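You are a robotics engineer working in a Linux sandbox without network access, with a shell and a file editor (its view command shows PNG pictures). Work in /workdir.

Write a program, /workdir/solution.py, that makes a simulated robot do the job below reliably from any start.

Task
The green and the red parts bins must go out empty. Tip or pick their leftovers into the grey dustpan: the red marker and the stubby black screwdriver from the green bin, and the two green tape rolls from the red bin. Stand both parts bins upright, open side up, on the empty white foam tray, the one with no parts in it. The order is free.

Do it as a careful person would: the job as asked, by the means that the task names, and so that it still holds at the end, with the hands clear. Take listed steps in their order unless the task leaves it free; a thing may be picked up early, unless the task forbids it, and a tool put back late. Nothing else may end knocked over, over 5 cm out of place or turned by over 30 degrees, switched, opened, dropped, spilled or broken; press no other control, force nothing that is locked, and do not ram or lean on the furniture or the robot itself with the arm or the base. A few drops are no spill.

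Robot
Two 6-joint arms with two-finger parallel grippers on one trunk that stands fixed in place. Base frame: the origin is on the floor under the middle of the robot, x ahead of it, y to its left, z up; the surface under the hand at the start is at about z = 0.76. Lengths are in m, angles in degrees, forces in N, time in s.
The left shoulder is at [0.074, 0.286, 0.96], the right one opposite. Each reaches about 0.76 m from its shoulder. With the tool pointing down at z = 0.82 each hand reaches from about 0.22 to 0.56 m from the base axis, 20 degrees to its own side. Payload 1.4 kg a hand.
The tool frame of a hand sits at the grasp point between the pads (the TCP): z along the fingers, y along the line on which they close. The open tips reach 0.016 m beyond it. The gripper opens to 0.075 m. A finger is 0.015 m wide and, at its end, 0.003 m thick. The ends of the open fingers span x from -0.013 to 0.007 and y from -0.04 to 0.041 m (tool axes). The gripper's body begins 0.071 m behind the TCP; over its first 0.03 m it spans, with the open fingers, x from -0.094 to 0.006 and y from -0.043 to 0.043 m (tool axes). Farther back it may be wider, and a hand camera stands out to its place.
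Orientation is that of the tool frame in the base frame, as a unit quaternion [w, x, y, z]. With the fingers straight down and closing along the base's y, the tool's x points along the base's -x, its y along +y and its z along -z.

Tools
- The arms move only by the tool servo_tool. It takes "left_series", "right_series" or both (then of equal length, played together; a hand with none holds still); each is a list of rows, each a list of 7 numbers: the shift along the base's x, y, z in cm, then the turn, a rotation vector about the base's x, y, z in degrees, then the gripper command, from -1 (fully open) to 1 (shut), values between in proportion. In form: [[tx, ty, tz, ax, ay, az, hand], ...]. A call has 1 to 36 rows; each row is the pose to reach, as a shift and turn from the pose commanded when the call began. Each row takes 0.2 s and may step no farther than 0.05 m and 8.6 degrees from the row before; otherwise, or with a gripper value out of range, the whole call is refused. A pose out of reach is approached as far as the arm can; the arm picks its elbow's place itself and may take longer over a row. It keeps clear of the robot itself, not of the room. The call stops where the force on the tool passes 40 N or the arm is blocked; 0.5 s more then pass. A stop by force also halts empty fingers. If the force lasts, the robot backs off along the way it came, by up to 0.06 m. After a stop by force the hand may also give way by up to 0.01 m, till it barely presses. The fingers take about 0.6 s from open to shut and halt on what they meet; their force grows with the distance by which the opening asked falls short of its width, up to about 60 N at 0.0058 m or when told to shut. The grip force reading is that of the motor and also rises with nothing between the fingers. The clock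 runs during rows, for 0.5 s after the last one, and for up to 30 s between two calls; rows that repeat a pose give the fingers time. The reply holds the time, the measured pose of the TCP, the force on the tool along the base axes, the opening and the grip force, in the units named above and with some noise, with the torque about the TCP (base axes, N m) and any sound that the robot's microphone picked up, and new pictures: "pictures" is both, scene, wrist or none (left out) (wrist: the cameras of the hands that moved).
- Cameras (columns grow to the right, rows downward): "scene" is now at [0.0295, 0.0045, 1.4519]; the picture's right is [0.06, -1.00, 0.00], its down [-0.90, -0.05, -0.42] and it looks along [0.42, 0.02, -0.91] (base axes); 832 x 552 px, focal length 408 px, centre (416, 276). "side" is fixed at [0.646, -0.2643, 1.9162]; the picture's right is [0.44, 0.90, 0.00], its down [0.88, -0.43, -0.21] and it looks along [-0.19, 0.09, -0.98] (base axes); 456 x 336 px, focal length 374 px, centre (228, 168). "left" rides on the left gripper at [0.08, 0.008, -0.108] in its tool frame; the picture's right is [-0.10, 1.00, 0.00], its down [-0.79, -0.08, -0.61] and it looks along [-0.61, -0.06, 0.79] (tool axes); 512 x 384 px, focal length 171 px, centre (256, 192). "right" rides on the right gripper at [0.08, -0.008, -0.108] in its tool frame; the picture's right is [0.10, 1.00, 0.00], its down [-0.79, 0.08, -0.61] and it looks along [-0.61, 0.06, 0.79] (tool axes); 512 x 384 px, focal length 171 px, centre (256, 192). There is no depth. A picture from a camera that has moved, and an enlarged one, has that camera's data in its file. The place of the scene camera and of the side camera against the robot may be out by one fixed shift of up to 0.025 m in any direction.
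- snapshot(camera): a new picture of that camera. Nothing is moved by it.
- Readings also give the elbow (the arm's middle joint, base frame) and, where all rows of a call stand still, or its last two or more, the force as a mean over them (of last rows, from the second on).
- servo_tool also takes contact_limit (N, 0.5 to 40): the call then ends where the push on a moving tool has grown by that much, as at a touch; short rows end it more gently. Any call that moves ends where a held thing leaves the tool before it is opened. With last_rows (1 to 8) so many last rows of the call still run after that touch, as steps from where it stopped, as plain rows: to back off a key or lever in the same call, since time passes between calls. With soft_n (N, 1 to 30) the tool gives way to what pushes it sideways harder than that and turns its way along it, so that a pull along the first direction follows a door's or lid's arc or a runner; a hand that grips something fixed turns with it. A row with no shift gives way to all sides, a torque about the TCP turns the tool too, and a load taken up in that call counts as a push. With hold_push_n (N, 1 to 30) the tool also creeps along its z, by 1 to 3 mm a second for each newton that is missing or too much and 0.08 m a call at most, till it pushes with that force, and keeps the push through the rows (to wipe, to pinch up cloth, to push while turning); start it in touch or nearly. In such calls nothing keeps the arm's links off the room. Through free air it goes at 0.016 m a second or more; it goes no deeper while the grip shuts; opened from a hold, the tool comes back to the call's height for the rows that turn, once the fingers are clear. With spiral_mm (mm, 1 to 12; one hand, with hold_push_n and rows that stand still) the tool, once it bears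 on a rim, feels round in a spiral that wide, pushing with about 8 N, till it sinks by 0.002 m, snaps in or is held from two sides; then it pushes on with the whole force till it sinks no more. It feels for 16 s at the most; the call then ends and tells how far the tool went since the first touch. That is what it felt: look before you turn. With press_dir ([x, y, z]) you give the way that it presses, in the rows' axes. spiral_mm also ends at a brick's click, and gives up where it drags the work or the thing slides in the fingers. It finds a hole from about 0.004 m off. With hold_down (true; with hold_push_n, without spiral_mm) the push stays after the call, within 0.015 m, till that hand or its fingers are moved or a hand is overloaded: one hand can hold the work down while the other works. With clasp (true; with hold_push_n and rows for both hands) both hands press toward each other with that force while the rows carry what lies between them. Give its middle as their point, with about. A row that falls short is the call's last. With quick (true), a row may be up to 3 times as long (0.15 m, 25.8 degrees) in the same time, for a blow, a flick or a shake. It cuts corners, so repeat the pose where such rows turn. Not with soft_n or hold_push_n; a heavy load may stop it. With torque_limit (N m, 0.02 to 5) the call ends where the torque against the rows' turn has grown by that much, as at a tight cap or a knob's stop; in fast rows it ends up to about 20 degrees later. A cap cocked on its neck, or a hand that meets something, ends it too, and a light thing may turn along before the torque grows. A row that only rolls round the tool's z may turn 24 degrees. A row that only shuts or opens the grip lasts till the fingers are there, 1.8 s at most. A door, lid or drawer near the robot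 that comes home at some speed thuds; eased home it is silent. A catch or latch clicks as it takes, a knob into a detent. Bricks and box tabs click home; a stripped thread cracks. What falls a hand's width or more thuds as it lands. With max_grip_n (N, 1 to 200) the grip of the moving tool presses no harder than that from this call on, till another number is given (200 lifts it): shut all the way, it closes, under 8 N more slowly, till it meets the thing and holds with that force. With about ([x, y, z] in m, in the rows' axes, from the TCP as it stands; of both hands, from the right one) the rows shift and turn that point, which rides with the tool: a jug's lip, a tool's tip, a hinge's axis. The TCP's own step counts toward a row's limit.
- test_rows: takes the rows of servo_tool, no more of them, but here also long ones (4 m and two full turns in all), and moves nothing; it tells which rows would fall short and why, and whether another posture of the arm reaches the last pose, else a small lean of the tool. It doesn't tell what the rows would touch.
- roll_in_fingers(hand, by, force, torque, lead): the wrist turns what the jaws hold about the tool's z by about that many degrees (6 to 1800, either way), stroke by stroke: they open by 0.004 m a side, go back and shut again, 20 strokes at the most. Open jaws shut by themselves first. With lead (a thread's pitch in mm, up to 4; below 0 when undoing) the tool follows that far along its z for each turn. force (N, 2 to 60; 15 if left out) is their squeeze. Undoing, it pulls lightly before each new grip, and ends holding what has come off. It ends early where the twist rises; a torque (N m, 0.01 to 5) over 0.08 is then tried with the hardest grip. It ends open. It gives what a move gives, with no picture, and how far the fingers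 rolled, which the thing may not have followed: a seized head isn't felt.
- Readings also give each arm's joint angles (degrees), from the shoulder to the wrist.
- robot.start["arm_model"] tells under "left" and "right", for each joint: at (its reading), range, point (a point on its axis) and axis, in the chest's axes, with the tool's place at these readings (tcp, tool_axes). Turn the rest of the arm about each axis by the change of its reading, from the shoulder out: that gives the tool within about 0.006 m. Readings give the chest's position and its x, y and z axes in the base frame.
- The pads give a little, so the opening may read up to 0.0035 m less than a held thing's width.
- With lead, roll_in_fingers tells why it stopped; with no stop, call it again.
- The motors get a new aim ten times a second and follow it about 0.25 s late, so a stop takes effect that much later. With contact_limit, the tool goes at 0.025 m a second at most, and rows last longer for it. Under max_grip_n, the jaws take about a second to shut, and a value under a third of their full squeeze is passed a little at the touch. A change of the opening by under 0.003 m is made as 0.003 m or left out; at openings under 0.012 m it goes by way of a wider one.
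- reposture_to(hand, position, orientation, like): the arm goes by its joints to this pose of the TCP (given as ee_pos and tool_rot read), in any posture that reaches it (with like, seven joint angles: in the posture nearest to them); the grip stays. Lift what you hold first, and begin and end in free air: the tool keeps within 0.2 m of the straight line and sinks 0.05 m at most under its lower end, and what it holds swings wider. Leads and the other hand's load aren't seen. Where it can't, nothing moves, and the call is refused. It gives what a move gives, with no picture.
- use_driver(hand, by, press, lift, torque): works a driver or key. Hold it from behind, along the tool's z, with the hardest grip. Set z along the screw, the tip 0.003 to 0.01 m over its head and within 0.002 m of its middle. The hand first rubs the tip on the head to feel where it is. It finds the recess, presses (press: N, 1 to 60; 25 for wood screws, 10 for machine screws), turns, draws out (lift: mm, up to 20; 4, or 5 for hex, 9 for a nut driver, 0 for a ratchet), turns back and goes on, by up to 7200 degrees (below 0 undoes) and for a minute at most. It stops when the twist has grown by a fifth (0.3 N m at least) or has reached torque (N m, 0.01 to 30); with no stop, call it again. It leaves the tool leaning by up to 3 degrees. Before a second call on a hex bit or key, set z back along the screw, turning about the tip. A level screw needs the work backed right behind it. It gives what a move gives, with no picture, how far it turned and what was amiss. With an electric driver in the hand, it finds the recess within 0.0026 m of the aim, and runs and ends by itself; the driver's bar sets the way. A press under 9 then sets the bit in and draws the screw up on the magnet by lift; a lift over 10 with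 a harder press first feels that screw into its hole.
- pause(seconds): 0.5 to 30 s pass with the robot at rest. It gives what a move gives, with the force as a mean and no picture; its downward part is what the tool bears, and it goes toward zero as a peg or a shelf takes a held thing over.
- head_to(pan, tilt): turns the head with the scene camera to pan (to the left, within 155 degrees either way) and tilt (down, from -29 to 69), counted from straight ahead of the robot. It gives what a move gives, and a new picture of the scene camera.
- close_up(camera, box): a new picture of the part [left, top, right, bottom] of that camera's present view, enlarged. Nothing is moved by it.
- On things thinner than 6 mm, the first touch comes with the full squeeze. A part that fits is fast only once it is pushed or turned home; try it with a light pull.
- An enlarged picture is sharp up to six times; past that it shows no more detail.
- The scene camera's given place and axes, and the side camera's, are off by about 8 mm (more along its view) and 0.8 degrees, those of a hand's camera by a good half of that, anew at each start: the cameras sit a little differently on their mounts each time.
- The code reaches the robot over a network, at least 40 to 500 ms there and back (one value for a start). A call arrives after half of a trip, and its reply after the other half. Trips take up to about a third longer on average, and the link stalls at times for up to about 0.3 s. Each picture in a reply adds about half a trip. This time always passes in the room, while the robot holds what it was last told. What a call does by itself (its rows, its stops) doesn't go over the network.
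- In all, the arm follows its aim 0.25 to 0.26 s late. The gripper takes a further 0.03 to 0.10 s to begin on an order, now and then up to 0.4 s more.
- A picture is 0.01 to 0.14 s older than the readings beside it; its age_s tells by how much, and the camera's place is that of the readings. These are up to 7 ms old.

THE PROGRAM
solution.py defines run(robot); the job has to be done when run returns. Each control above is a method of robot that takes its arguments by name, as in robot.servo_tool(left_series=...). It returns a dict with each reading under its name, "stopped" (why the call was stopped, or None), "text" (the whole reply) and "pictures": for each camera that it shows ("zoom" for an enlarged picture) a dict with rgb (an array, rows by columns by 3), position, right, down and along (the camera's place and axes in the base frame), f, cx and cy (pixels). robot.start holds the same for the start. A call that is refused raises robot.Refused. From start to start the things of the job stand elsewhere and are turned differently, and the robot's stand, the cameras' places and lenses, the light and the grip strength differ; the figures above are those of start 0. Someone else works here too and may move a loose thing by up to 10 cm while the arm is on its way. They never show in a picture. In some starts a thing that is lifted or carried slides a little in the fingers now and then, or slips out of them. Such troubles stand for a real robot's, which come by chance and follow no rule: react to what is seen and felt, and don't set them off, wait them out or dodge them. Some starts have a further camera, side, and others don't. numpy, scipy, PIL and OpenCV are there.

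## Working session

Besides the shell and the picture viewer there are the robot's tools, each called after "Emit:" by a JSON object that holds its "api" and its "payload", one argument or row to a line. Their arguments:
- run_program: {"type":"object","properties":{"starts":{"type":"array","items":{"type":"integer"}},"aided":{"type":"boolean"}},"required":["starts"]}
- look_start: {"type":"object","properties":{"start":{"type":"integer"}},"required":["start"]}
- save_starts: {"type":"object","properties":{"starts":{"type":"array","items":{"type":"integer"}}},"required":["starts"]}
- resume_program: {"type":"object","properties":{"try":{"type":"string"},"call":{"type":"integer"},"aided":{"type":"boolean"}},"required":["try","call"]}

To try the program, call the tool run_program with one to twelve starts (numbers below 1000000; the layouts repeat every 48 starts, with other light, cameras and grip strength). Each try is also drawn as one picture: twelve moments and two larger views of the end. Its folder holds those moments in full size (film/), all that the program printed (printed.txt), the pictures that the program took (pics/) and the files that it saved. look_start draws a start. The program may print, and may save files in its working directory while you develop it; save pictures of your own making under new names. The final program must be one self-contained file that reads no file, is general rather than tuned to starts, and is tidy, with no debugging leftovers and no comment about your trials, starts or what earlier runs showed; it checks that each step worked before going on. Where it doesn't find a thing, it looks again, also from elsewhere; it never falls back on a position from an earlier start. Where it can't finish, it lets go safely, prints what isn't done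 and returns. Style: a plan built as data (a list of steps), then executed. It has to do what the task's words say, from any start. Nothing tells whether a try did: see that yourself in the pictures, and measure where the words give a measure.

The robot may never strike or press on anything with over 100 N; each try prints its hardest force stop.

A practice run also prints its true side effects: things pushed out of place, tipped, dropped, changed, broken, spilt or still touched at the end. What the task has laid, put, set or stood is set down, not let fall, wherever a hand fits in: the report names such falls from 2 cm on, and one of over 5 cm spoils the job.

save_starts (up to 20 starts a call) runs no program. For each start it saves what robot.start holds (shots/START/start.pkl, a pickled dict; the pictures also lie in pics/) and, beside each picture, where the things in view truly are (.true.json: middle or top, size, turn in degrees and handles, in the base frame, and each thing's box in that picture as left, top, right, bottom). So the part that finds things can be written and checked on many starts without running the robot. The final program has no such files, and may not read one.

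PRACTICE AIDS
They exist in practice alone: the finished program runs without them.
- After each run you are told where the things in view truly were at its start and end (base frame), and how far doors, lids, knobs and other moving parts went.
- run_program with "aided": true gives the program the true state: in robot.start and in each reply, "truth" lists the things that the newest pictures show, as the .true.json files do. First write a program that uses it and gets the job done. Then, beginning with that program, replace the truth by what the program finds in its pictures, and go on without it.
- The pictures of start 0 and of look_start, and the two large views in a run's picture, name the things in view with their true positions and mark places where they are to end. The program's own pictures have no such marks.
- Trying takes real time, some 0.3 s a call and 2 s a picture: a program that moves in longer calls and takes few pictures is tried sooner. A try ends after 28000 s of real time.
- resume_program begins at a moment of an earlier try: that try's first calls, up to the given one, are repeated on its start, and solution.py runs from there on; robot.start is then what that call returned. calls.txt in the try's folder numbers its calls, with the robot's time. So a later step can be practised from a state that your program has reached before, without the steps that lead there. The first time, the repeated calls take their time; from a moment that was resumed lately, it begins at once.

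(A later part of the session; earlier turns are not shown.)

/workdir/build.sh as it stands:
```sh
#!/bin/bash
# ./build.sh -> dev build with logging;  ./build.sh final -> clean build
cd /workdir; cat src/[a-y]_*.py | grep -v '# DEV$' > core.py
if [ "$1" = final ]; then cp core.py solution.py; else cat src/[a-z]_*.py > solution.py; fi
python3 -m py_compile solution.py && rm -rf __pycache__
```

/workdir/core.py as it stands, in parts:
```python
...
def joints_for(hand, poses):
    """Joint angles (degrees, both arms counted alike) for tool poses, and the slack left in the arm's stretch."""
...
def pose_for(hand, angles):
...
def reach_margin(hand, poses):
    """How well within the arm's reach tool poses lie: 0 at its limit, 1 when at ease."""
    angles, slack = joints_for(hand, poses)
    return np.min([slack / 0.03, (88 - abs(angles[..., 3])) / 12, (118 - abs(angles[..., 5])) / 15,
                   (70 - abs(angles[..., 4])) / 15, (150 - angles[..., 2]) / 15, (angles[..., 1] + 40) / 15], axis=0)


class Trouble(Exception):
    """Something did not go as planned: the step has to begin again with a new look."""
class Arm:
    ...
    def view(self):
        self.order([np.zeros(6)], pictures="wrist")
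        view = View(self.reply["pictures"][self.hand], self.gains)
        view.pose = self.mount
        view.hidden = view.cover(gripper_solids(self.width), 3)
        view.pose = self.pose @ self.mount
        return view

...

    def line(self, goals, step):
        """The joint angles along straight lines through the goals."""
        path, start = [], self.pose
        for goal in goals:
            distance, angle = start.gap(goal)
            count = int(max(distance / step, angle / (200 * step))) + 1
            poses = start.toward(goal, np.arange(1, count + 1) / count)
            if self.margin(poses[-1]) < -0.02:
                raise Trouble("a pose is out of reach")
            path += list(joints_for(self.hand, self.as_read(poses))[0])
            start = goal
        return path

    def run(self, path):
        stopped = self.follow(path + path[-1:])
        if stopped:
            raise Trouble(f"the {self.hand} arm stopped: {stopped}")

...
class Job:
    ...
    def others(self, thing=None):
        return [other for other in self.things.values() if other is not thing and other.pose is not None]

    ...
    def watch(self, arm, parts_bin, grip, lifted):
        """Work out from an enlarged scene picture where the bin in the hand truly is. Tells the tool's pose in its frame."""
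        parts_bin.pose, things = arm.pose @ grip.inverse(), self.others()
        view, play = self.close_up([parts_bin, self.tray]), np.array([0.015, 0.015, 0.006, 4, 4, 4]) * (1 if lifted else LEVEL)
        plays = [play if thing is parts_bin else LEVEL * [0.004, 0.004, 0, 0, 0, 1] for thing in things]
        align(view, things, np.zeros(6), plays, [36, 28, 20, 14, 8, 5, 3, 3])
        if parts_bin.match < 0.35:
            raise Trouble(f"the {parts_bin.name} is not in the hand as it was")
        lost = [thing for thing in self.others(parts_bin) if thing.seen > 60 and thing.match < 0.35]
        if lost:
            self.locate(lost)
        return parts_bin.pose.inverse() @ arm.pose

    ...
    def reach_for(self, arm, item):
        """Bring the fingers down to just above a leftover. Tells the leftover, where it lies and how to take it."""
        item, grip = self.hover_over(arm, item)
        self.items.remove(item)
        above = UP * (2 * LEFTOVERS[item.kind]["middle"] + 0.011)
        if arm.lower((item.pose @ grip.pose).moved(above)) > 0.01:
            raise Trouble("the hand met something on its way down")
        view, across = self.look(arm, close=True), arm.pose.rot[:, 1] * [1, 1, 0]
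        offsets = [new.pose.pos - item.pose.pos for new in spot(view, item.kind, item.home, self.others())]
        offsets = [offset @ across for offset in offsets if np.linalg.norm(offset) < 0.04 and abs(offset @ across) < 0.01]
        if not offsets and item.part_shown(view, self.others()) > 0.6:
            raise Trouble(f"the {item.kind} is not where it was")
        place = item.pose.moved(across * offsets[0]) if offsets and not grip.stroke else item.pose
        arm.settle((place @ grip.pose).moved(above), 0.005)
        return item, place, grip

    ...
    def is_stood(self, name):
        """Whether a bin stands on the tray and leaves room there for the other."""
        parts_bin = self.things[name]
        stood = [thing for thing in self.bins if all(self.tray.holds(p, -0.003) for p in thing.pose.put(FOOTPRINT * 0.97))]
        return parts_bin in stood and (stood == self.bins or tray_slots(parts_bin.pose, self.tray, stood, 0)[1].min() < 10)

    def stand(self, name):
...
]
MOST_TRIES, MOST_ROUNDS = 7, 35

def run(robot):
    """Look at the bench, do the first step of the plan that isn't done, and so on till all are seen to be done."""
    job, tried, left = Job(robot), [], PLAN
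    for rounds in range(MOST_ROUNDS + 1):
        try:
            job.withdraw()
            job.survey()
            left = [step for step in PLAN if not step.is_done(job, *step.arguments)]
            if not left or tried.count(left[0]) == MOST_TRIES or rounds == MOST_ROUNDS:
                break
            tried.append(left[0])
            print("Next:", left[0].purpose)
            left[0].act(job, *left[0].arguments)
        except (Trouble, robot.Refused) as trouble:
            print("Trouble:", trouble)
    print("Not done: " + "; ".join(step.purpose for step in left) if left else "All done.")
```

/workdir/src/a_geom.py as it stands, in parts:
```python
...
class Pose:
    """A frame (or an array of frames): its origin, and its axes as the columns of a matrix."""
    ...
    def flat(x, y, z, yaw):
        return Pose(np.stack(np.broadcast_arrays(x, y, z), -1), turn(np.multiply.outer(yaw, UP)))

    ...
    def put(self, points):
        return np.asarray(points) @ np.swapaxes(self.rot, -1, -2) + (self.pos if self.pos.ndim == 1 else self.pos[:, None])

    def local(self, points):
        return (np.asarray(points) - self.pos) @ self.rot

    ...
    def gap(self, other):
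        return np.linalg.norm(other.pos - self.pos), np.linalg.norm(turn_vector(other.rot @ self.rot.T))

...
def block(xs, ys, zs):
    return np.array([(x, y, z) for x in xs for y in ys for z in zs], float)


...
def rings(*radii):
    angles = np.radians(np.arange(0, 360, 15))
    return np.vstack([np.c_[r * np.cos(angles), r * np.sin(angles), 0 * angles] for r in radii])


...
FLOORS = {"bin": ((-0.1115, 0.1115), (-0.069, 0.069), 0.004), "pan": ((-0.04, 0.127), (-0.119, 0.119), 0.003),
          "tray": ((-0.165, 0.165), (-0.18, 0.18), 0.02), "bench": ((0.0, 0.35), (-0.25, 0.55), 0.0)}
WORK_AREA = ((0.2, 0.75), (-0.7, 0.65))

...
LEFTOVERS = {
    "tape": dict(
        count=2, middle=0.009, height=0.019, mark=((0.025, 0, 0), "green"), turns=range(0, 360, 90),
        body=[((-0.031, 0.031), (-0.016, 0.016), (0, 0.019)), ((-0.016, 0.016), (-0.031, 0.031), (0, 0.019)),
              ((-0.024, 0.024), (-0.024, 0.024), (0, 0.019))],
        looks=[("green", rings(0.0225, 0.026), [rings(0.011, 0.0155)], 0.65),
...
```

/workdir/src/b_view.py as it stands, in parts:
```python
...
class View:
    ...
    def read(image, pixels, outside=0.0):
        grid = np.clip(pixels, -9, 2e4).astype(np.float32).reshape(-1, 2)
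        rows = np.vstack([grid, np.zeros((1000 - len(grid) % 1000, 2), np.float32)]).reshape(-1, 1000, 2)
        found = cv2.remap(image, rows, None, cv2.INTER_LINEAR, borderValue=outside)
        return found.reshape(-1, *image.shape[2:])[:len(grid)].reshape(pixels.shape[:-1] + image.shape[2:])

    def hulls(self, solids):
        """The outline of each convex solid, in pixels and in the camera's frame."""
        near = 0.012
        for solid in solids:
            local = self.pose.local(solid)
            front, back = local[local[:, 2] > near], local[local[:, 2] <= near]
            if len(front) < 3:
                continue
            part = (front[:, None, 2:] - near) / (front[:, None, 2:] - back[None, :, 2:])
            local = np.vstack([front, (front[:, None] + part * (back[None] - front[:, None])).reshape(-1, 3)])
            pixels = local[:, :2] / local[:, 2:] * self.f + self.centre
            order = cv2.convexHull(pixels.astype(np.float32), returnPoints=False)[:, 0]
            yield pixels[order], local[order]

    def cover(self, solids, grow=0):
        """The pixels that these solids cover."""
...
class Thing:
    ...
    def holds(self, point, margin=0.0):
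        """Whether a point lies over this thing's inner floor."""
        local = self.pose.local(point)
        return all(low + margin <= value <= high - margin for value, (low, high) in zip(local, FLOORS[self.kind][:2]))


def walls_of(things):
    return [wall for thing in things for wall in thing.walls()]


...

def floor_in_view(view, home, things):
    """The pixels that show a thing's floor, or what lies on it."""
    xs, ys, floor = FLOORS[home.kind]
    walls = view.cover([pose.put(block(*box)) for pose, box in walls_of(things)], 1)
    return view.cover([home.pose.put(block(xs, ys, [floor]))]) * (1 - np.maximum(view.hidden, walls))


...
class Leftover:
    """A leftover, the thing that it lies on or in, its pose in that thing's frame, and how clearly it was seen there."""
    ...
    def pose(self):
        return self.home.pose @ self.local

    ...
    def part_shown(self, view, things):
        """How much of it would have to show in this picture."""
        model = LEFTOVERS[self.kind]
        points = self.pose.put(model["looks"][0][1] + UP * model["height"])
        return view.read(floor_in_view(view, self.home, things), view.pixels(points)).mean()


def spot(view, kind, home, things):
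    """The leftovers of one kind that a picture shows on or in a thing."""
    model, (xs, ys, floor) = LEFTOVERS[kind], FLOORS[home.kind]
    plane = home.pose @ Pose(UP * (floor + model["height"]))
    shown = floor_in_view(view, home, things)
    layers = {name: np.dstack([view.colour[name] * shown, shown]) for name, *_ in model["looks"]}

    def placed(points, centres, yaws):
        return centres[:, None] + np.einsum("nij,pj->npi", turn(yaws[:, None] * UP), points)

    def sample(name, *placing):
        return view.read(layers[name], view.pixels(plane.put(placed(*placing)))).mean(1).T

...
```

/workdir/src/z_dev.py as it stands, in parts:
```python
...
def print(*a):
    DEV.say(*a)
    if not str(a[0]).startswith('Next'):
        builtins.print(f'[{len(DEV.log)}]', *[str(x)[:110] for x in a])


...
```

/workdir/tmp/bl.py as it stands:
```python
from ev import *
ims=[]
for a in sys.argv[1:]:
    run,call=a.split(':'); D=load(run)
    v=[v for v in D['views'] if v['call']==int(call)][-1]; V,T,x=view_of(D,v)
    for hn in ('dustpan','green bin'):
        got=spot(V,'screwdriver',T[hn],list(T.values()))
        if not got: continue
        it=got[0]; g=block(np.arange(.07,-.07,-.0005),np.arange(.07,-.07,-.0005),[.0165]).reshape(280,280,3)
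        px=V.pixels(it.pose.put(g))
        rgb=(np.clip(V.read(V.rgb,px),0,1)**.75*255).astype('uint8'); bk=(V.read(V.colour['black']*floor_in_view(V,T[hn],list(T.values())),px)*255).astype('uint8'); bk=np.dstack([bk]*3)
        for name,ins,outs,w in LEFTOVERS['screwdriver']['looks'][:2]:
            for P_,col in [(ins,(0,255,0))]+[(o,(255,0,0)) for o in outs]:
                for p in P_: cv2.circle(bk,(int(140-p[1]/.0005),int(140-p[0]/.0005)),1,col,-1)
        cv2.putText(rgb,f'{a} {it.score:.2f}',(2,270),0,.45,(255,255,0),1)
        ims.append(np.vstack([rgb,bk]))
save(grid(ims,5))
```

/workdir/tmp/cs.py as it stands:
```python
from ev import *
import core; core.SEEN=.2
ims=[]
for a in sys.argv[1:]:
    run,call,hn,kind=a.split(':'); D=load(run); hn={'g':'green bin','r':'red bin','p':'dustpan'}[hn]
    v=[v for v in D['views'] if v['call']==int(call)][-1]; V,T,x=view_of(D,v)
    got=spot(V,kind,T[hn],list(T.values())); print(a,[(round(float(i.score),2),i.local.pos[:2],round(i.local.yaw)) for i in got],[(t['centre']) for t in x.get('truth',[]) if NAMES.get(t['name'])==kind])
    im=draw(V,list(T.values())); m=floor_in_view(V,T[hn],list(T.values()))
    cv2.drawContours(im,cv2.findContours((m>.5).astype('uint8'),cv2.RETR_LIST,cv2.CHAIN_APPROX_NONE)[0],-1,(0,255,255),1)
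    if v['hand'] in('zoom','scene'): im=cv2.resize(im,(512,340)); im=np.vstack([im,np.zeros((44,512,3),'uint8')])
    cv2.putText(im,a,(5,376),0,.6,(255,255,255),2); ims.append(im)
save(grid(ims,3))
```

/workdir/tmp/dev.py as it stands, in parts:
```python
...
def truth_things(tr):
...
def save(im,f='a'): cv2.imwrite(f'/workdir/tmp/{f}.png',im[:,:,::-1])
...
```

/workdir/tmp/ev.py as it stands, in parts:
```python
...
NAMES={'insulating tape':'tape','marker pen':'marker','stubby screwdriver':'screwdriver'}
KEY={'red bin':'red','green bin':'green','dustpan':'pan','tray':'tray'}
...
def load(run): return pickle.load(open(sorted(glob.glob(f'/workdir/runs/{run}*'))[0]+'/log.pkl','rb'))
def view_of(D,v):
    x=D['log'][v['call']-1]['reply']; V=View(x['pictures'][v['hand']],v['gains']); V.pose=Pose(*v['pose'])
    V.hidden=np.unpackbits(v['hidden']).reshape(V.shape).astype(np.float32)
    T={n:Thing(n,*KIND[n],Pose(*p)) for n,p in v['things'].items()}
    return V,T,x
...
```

View /workdir/tmp/a.png

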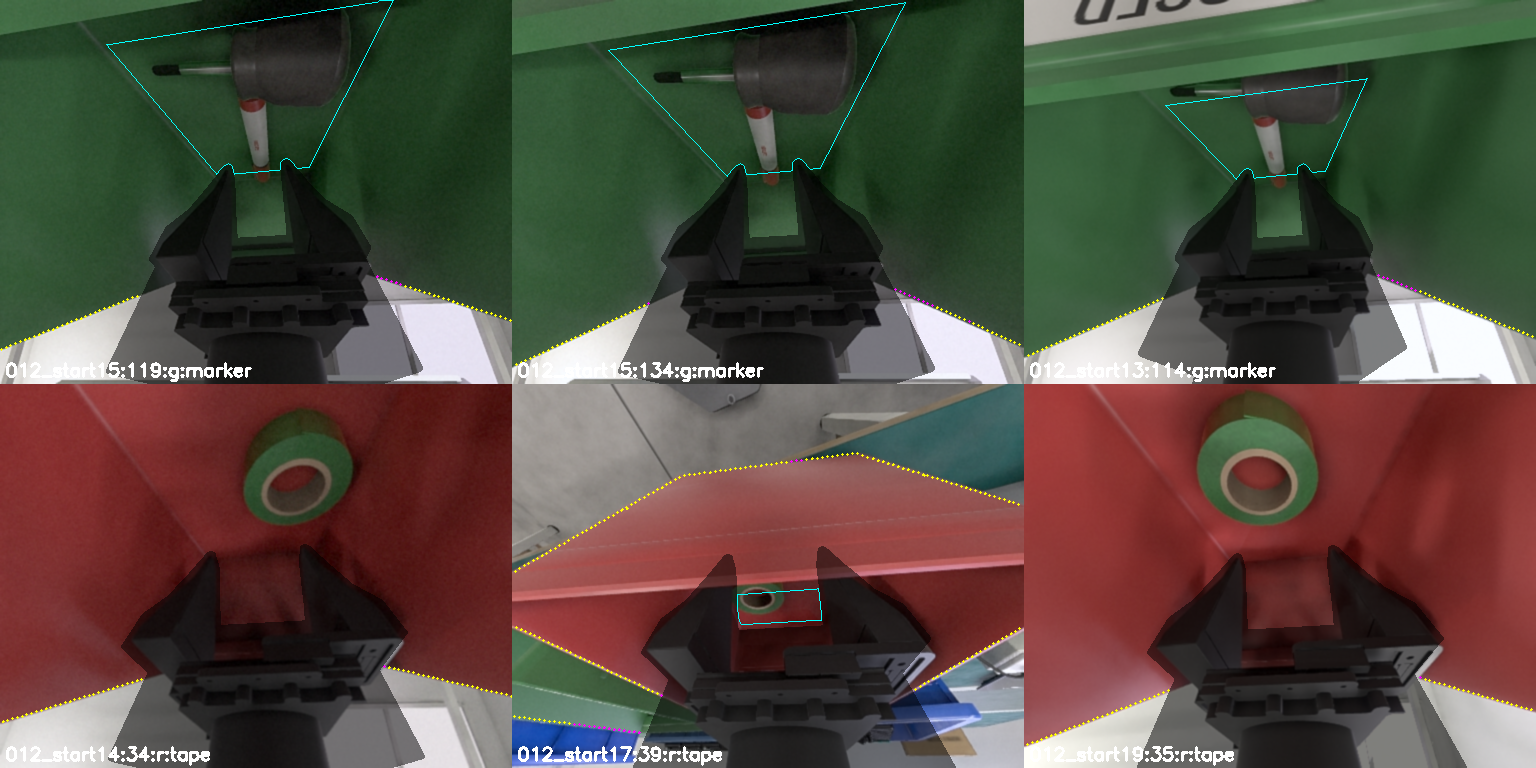

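```bash
cd /workdir; cat > tmp/ed.py <<'E'
K='/workdir/src/c_kin.py'; J='/workdir/src/e_job.py'; B='/workdir/src/b_view.py'; A='/workdir/src/a_geom.py'; P='/workdir/src/d_plan.py'; Z='/workdir/src/z_dev.py'
def sub(f,a,b):
    s=open(f).read(); assert s.count(a)==1,(f,a,s.count(a)); open(f,'w').write(s.replace(a,b))
def between(f,a,b,new):
    s=open(f).read(); assert s.count(a)==1,(f,a,s.count(a)); i=s.index(a); j=s.index(b,i+1); open(f,'w').write(s[:i]+new+s[j:])
E
cd tmp; python3 - <<'E'
from ed import *
sub(B,'if len(front) < 3:','if len(front) == 0:')
between(B,'def floor_in_view','SEEN =','''def floor_in_view(view, home, things, height):
    """The pixels that show what lies at this height over a thing's floor. The dustpan's dark lip is left out."""
    xs, ys, floor = FLOORS[home.kind]
    level, walls = home.pose.pos[2] + floor + height, walls_of(things) + [(home.pose, PAN_LIP)] * (home.kind == "pan")
    walls = [pose.put(block(x, y, (np.clip(level - pose.pos[2], *z), z[1]))) for pose, (x, y, z) in walls]
    return view.cover([home.pose.put(block(xs, ys, [floor + height]))]) * (1 - np.maximum(view.hidden, view.cover(walls, 1)))


''')
sub(B,'floor_in_view(view, self.home, things), view','floor_in_view(view, self.home, things, model["height"]), view')
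sub(B,'shown = floor_in_view(view, home, things)','shown = floor_in_view(view, home, things, model["height"])')
sub(A,'WORK_AREA =','PAN_LIP = ((0.127, 0.2), (-0.15, 0.15), (0, 0.003))\nWORK_AREA =')
sub(J,'if parts_bin.match < 0.35:','if parts_bin.seen > 40 and parts_bin.match < 0.35:')
between(K,'    def line(','    def run(','''    def line(self, goals, step):
        """The joint angles along straight lines through the goals, the tool turning the way that the joints allow."""
        path, start = [], self.read
        for goal in map(self.as_read, goals):
            if reach_margin(self.hand, goal) < -0.02:
                raise Trouble("a pose is out of reach")
            first, last = (joints_for(self.hand, pose)[0] for pose in (start, goal))
            distance, angle = start.gap(goal)
            count = int(max(distance, angle / 200, abs(last[5] - first[5]) / 200) / step) + 1
            rots = [pose_for(self.hand, angles).rot for angles in np.linspace(first, last, count + 1)[1:]]
            path += list(joints_for(self.hand, Pose(np.linspace(start.pos, goal.pos, count + 1)[1:], rots))[0])
            start = goal
        return path

''')
E
cd ..; ./build.sh; cd tmp; sed -i 's/floor_in_view(V,T\[hn\],list(T.values()))/floor_in_view(V,T[hn],list(T.values()),LEFTOVERS[kind]["height"])/' cs.py; sed -i 's/floor_in_view(V,T\[hn\],list(T.values()))/floor_in_view(V,T[hn],list(T.values()),.0165)/' bl.py;  python3 cs.py 012_start15:119:g:marker 012_start15:134:g:marker 012_start13:114:g:marker 012_start14:34:r:tape 012_start17:39:r:tape 012_start19:35:r:tape
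cat > fp.py <<'E'
# scores of true and false detections
from ev import *
import core, collections
from multiprocessing import Pool
core.SEEN=.3
def one(run):
    out=[]; D=pickle.load(open(run+'/log.pkl','rb')); T0={}; done=set()
    for v in D['views']:
        if v['tag']=='watch' or v['call'] in done or (v['tag']=='survey' and 'edge' in v): continue
        done.add(v['call']); V,T,x=view_of(D,v)
        if v['hand'] in('left','right') and x[v['hand']+'_grasp_force']>5: continue
        T0.update(truth_things(x['truth'])); cam='hand' if v['hand'] in('left','right') else v['hand']
        tr=[(NAMES[t['name']],np.array(t['centre']),t.get('yaw',0)) for t in x['truth'] if t['name'] in NAMES]
        for hn in ('red bin','green bin','dustpan'):
            if KEY[hn] not in T0 or (T[hn].pose.pos[1]<-.25): continue
            for kind in LEFTOVERS:
                mine=[(T0[KEY[hn]].pose.local(c),y-T0[KEY[hn]].pose.yaw) for k,c,y in tr if k==kind and T0[KEY[hn]].holds(c)]
                got=spot(V,kind,T[hn],list(T.values())); tag=(run.split('/')[-1],v['call'])
                for it in got:
                    d=min([np.linalg.norm((c-it.local.pos)[:2]) for c,y in mine],default=9)
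                    if d>.055: out.append(((cam,hn[:3],kind[:4],'FALSE'),it.score,tag))
                for c,y in mine:
                    it=Leftover(kind,T[hn],Pose.flat(c[0],c[1],.004,y),1)
                    if it.part_shown(V,list(T.values()))>.7:
                        out.append(((cam,hn[:3],kind[:4],'true'),max([g.score for g in got if it.distance(g)<.055],default=0),tag))
    return out
runs=sum([sorted(glob.glob(f'/workdir/runs/{r}*')) for r in sys.argv[1:]],[])
R=collections.defaultdict(list)
for out in Pool(4).map(one,runs):
    for k,s,t in out: R[k].append((round(float(s),2),f'{t[0]}:{t[1]}'))
for k in sorted(R):
    a=sorted(R[k],reverse=k[3]=='FALSE'); print(*k,len(a),np.median([s for s,_ in a]),*[f'{s} {t}' for s,t in a[:3]],sep=' | ' if 0 else ' ')
E
nproc; time OMP_NUM_THREADS=1 python3 fp.py 011 012
```

```text
012_start15:119:g:marker [(0.44, array([-0.026, -0.   ]), 179)] [[0.48, -0.07, 0.773]]
012_start15:134:g:marker [(0.46, array([-0.03 , -0.001]), -177)] [[0.48, -0.07, 0.773]]
012_start13:114:g:marker [(0.46, array([-0.028,  0.002]), 178)] [[0.48, -0.07, 0.773]]
012_start14:34:r:tape [(0.98, array([-0.008, -0.026]), 0)] [[0.403, 0.364, 0.773], [0.381, 0.11, 0.773]]
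012_start17:39:r:tape [(0.84, array([ 0.014, -0.024]), 0)] [[0.452, 0.359, 0.773], [0.437, 0.046, 0.773]]
012_start19:35:r:tape [(0.98, array([0.006, 0.009]), 0)] [[0.403, 0.414, 0.773], [0.381, 0.121, 0.773]]
2
hand dus mark true 25 0.73 0.37 012_start20:123 0.51 012_start21:114 0.52 012_start19:156
hand dus scre FALSE 49 0.44 0.65 012_start18:96 0.6 011_start4:81 0.57 012_start12:109
hand dus scre true 39 0.58 0.43 012_start12:168 0.46 011_start10:218 0.46 011_start10:220
hand dus tape FALSE 4 0.33999999999999997 0.4 012_start12:55 0.36 011_start9:54 0.32 012_start17:215
hand dus tape true 76 0.73 0.48 012_start18:377 0.49 012_start18:326 0.5 012_start18:252
hand gre mark true 81 0.92 0.41 012_start15:171 0.41 012_start20:107 0.44 012_start15:119
hand gre scre FALSE 9 0.47 0.51 012_start15:171 0.51 012_start15:146 0.48 012_start15:160
hand gre scre true 64 0.81 0.57 011_start9:103 0.57 011_start9:130 0.59 012_start15:134
hand red tape true 113 0.95 0.51 012_start18:9 0.59 011_start10:15 0.61 011_start2:13
zoom dus mark FALSE 3 0.41 0.42 012_start21:130 0.41 011_start7:219 0.4 011_start7:190
zoom dus mark true 62 0.77 0.72 011_start2:135 0.73 011_start2:195 0.74 011_start10:161
zoom dus scre true 38 0.6950000000000001 0.42 011_start4:219 0.51 011_start4:191 0.55 012_start19:149
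zoom dus tape true 248 0.89 0.84 011_start2:58 0.84 011_start2:88 0.84 012_start15:110
zoom gre mark true 83 0.98 0.97 011_start2:111 0.97 011_start4:127 0.97 011_start7:115
zoom gre scre true 118 0.79 0.65 011_start9:96 0.7 011_start3:24 0.7 011_start3:4
zoom red tape true 49 0.98 0.94 012_start21:28 0.95 012_start17:33 0.95 012_start17:4
real	1m13.173s
user	2m7.709s
sys	0m3.661s
```

```bash
cd /workdir/tmp; python3 cs.py 012_start18:96:p:screwdriver 011_start4:81:p:screwdriver 012_start12:109:p:screwdriver 012_start15:171:g:screwdriver 012_start12:168:p:screwdriver 012_start20:107:g:marker; cp a.png b.png; python3 - <<'E'
from ev import *
D=load('012_start15'); v=[v for v in D['views'] if v['call']==119][-1]; V,T,x=view_of(D,v)
ims=[(np.clip(V.rgb,0,1)**.6*255).astype('uint8')]+[np.dstack([(V.colour[c]*255).astype('uint8')]*3) for c in ('red','white')]
ims=[cv2.resize(i[80:208,180:350],(512,384),interpolation=cv2.INTER_NEAREST) for i in ims]
a=cv2.imread('b.png')[:,:,::-1]; save(np.vstack([a,np.hstack(ims)]))
print(V.rgb[176,262],V.rgb[104,253],V.rgb[140,257],np.percentile(V.rgb.max(2),99))
E
```

```text
012_start18:96:p:screwdriver [(0.65, array([0.042, 0.095]), -169)] [[0.445, -0.07, 0.78]]
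011_start4:81:p:screwdriver [(0.6, array([0.056, 0.092]), -160)] [[0.395, -0.12, 0.78]]
012_start12:109:p:screwdriver [(0.57, array([0.095, 0.101]), -8)] [[0.369, -0.021, 0.78]]
012_start15:171:g:screwdriver [(0.82, array([ 0.064, -0.001]), 79), (0.51, array([-0.003, -0.001]), 9)] [[0.395, -0.07, 0.78]]
012_start12:168:p:screwdriver [(0.5, array([0.06 , 0.099]), -166), (0.43, array([ 0.055, -0.074]), -9)] [[0.481, 0.239, 0.78]]
012_start20:107:g:marker [(0.41, array([-0.051, -0.002]), -180)] [[0.463, -0.109, 0.773]]
[0.173 0.077 0.039] [0.262 0.1   0.101] [0.309 0.291 0.272] 0.9453511
```

View /workdir/tmp/a.png

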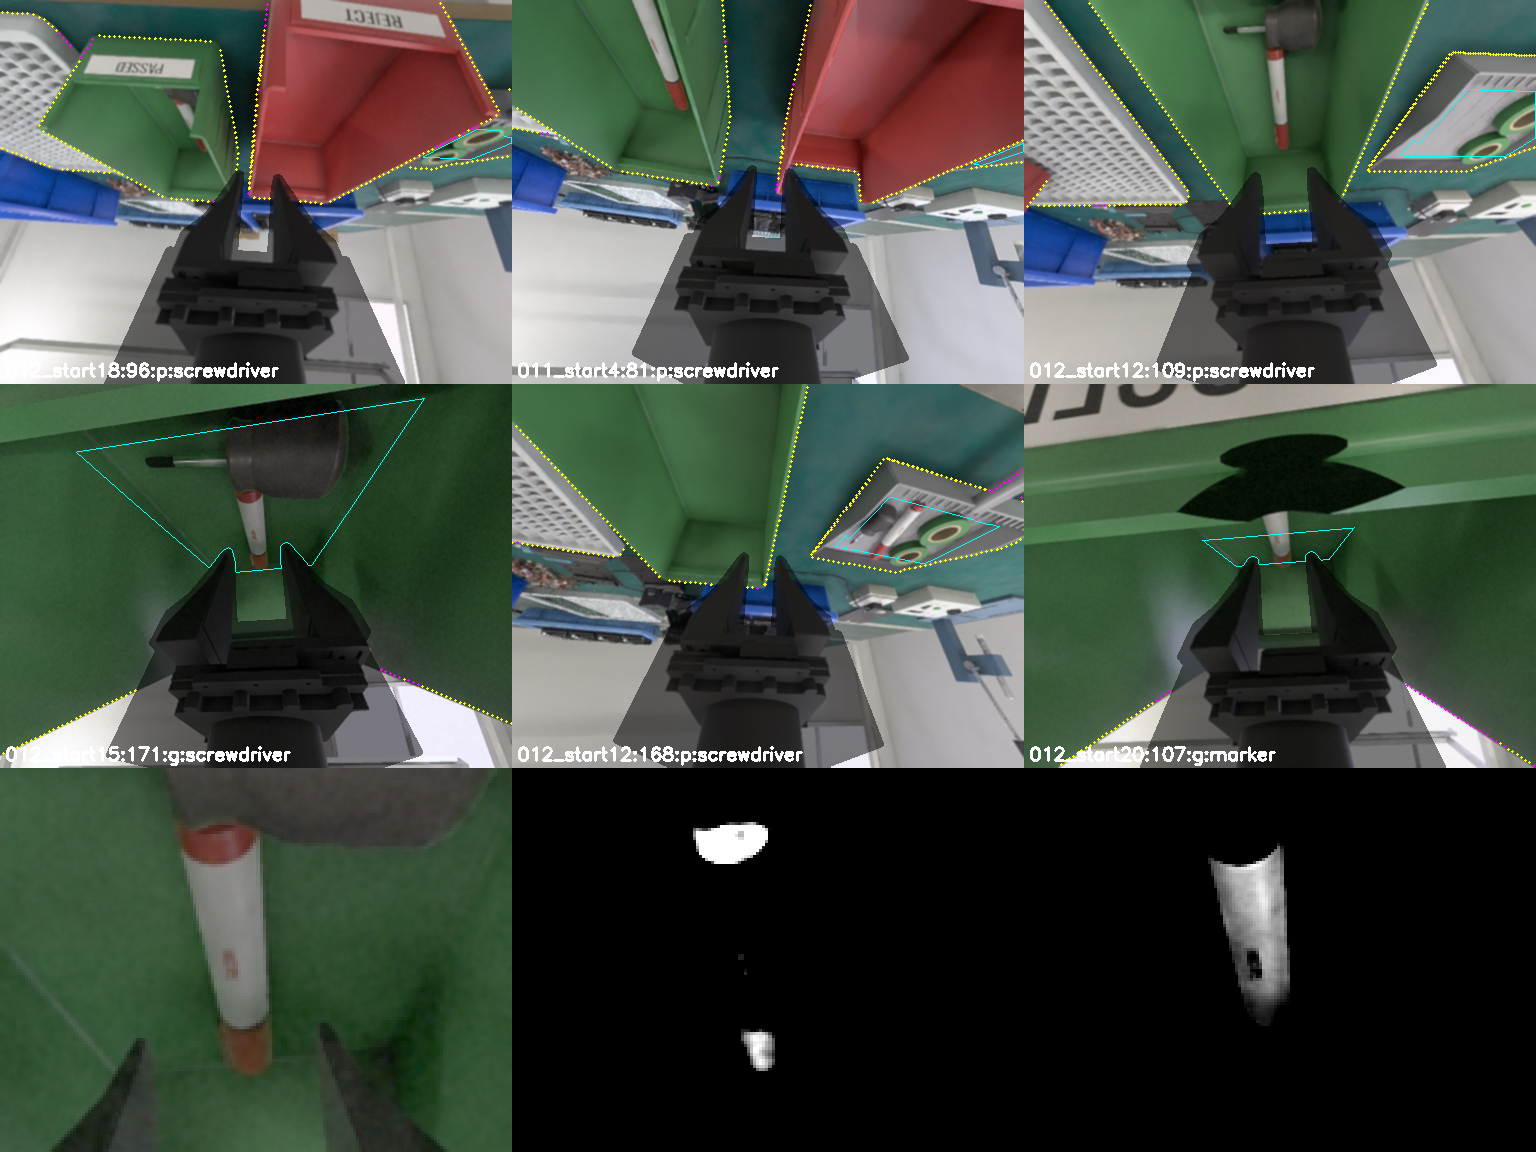

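```bash
cd /workdir/tmp; python3 - <<'E'
from ed import *
between(B,'def floor_in_view','SEEN =','''def floor_in_view(view, home, things, height):
    """The pixels that show what lies at this height over a thing's floor, without grazing rays and the pan's dark lip."""
    (xs, ys, floor), eye = FLOORS[home.kind], view.pose.pos
    level, walls = home.pose.pos[2] + floor + height, walls_of(things) + [(home.pose, PAN_LIP)] * (home.kind == "pan")
    walls = [pose.put(block(x, y, (np.clip(level - pose.pos[2], *z), z[1]))) for pose, (x, y, z) in walls]
    steep = view.cover([rings(1.5 * (eye[2] - level)) + [*eye[:2], level]])
    free = 1 - np.maximum(view.hidden, view.cover(walls, 1))
    return view.cover([home.pose.put(block(xs, ys, [floor + height]))]) * steep * free


''')
sub(J,'''        offsets = [new.pose.pos - item.pose.pos for new in spot(view, item.kind, item.home, self.others())]
        offsets = [offset @ across for offset in offsets if np.linalg.norm(offset) < 0.04 and abs(offset @ across) < 0.01]
''','''        seen = [new.pose.pos - item.pose.pos for new in spot(view, item.kind, item.home, self.others())]
        offsets = [offset @ across for offset in seen if np.linalg.norm(offset) < 0.04 and abs(offset @ across) < 0.01]
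''')
sub(J,'''        if not offsets and item.part_shown''','''        if seen and not offsets and item.part_shown''')
sub(J,'''        parts_bin = self.things[name]
        cost, slot''','''        parts_bin = self.things[name]
        if any(item.home is parts_bin for item in self.items):
            raise Trouble(f"the {name} is not empty")
        cost, slot''')
sub(J,'''            if not left or tried.count(left[0]) == MOST_TRIES or rounds == MOST_ROUNDS:
                break
            tried.append(left[0])
            print("Next:", left[0].purpose)
            left[0].act(job, *left[0].arguments)
''','''            step = next((step for step in left if tried.count(step) < MOST_TRIES), None)
            if step is None or rounds == MOST_ROUNDS:
                break
            tried.append(step)
            print("Next:", step.purpose)
            step.act(job, *step.arguments)
''')
sub(J,'MOST_TRIES, MOST_ROUNDS = 7, 35','MOST_TRIES, MOST_ROUNDS = 7, 45')
E
cd ..; ./build.sh; cd tmp; time OMP_NUM_THREADS=1 python3 fp.py 011 012
```

```text
hand dus mark true 1 0.55 0.55 011_start9:154
hand dus scre FALSE 6 0.495 0.56 011_start10:69 0.55 011_start10:62 0.51 011_start10:65
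hand dus scre true 21 0.55 0.43 012_start12:168 0.45 011_start7:198 0.46 011_start10:218
hand dus tape true 17 0.9 0.81 012_start19:47 0.82 012_start17:35 0.86 012_start21:33
hand gre mark true 60 0.94 0.72 012_start20:69 0.75 012_start19:70 0.75 012_start19:72
hand gre scre FALSE 1 0.31 0.31 011_start9:121
hand gre scre true 61 0.81 0.57 011_start9:130 0.59 012_start15:134 0.62 012_start15:146
hand red tape true 91 0.96 0.8 011_start10:6 0.83 011_start10:11 0.83 012_start14:9
zoom dus mark FALSE 3 0.41 0.42 012_start21:130 0.41 011_start7:219 0.4 011_start7:190
zoom dus mark true 62 0.77 0.72 011_start2:135 0.73 011_start2:195 0.74 011_start10:161
zoom dus scre true 38 0.6950000000000001 0.42 011_start4:219 0.51 011_start4:191 0.55 012_start19:149
zoom dus tape true 248 0.89 0.84 011_start2:58 0.84 011_start2:88 0.84 012_start15:110
zoom gre mark true 83 0.98 0.97 011_start2:111 0.97 011_start4:127 0.97 011_start7:115
zoom gre scre true 118 0.79 0.65 011_start9:96 0.7 011_start3:24 0.7 011_start3:4
zoom red tape true 49 0.98 0.94 012_start21:28 0.95 012_start17:33 0.95 012_start17:4
real	0m46.879s
user	1m29.171s
sys	0m2.135s
```

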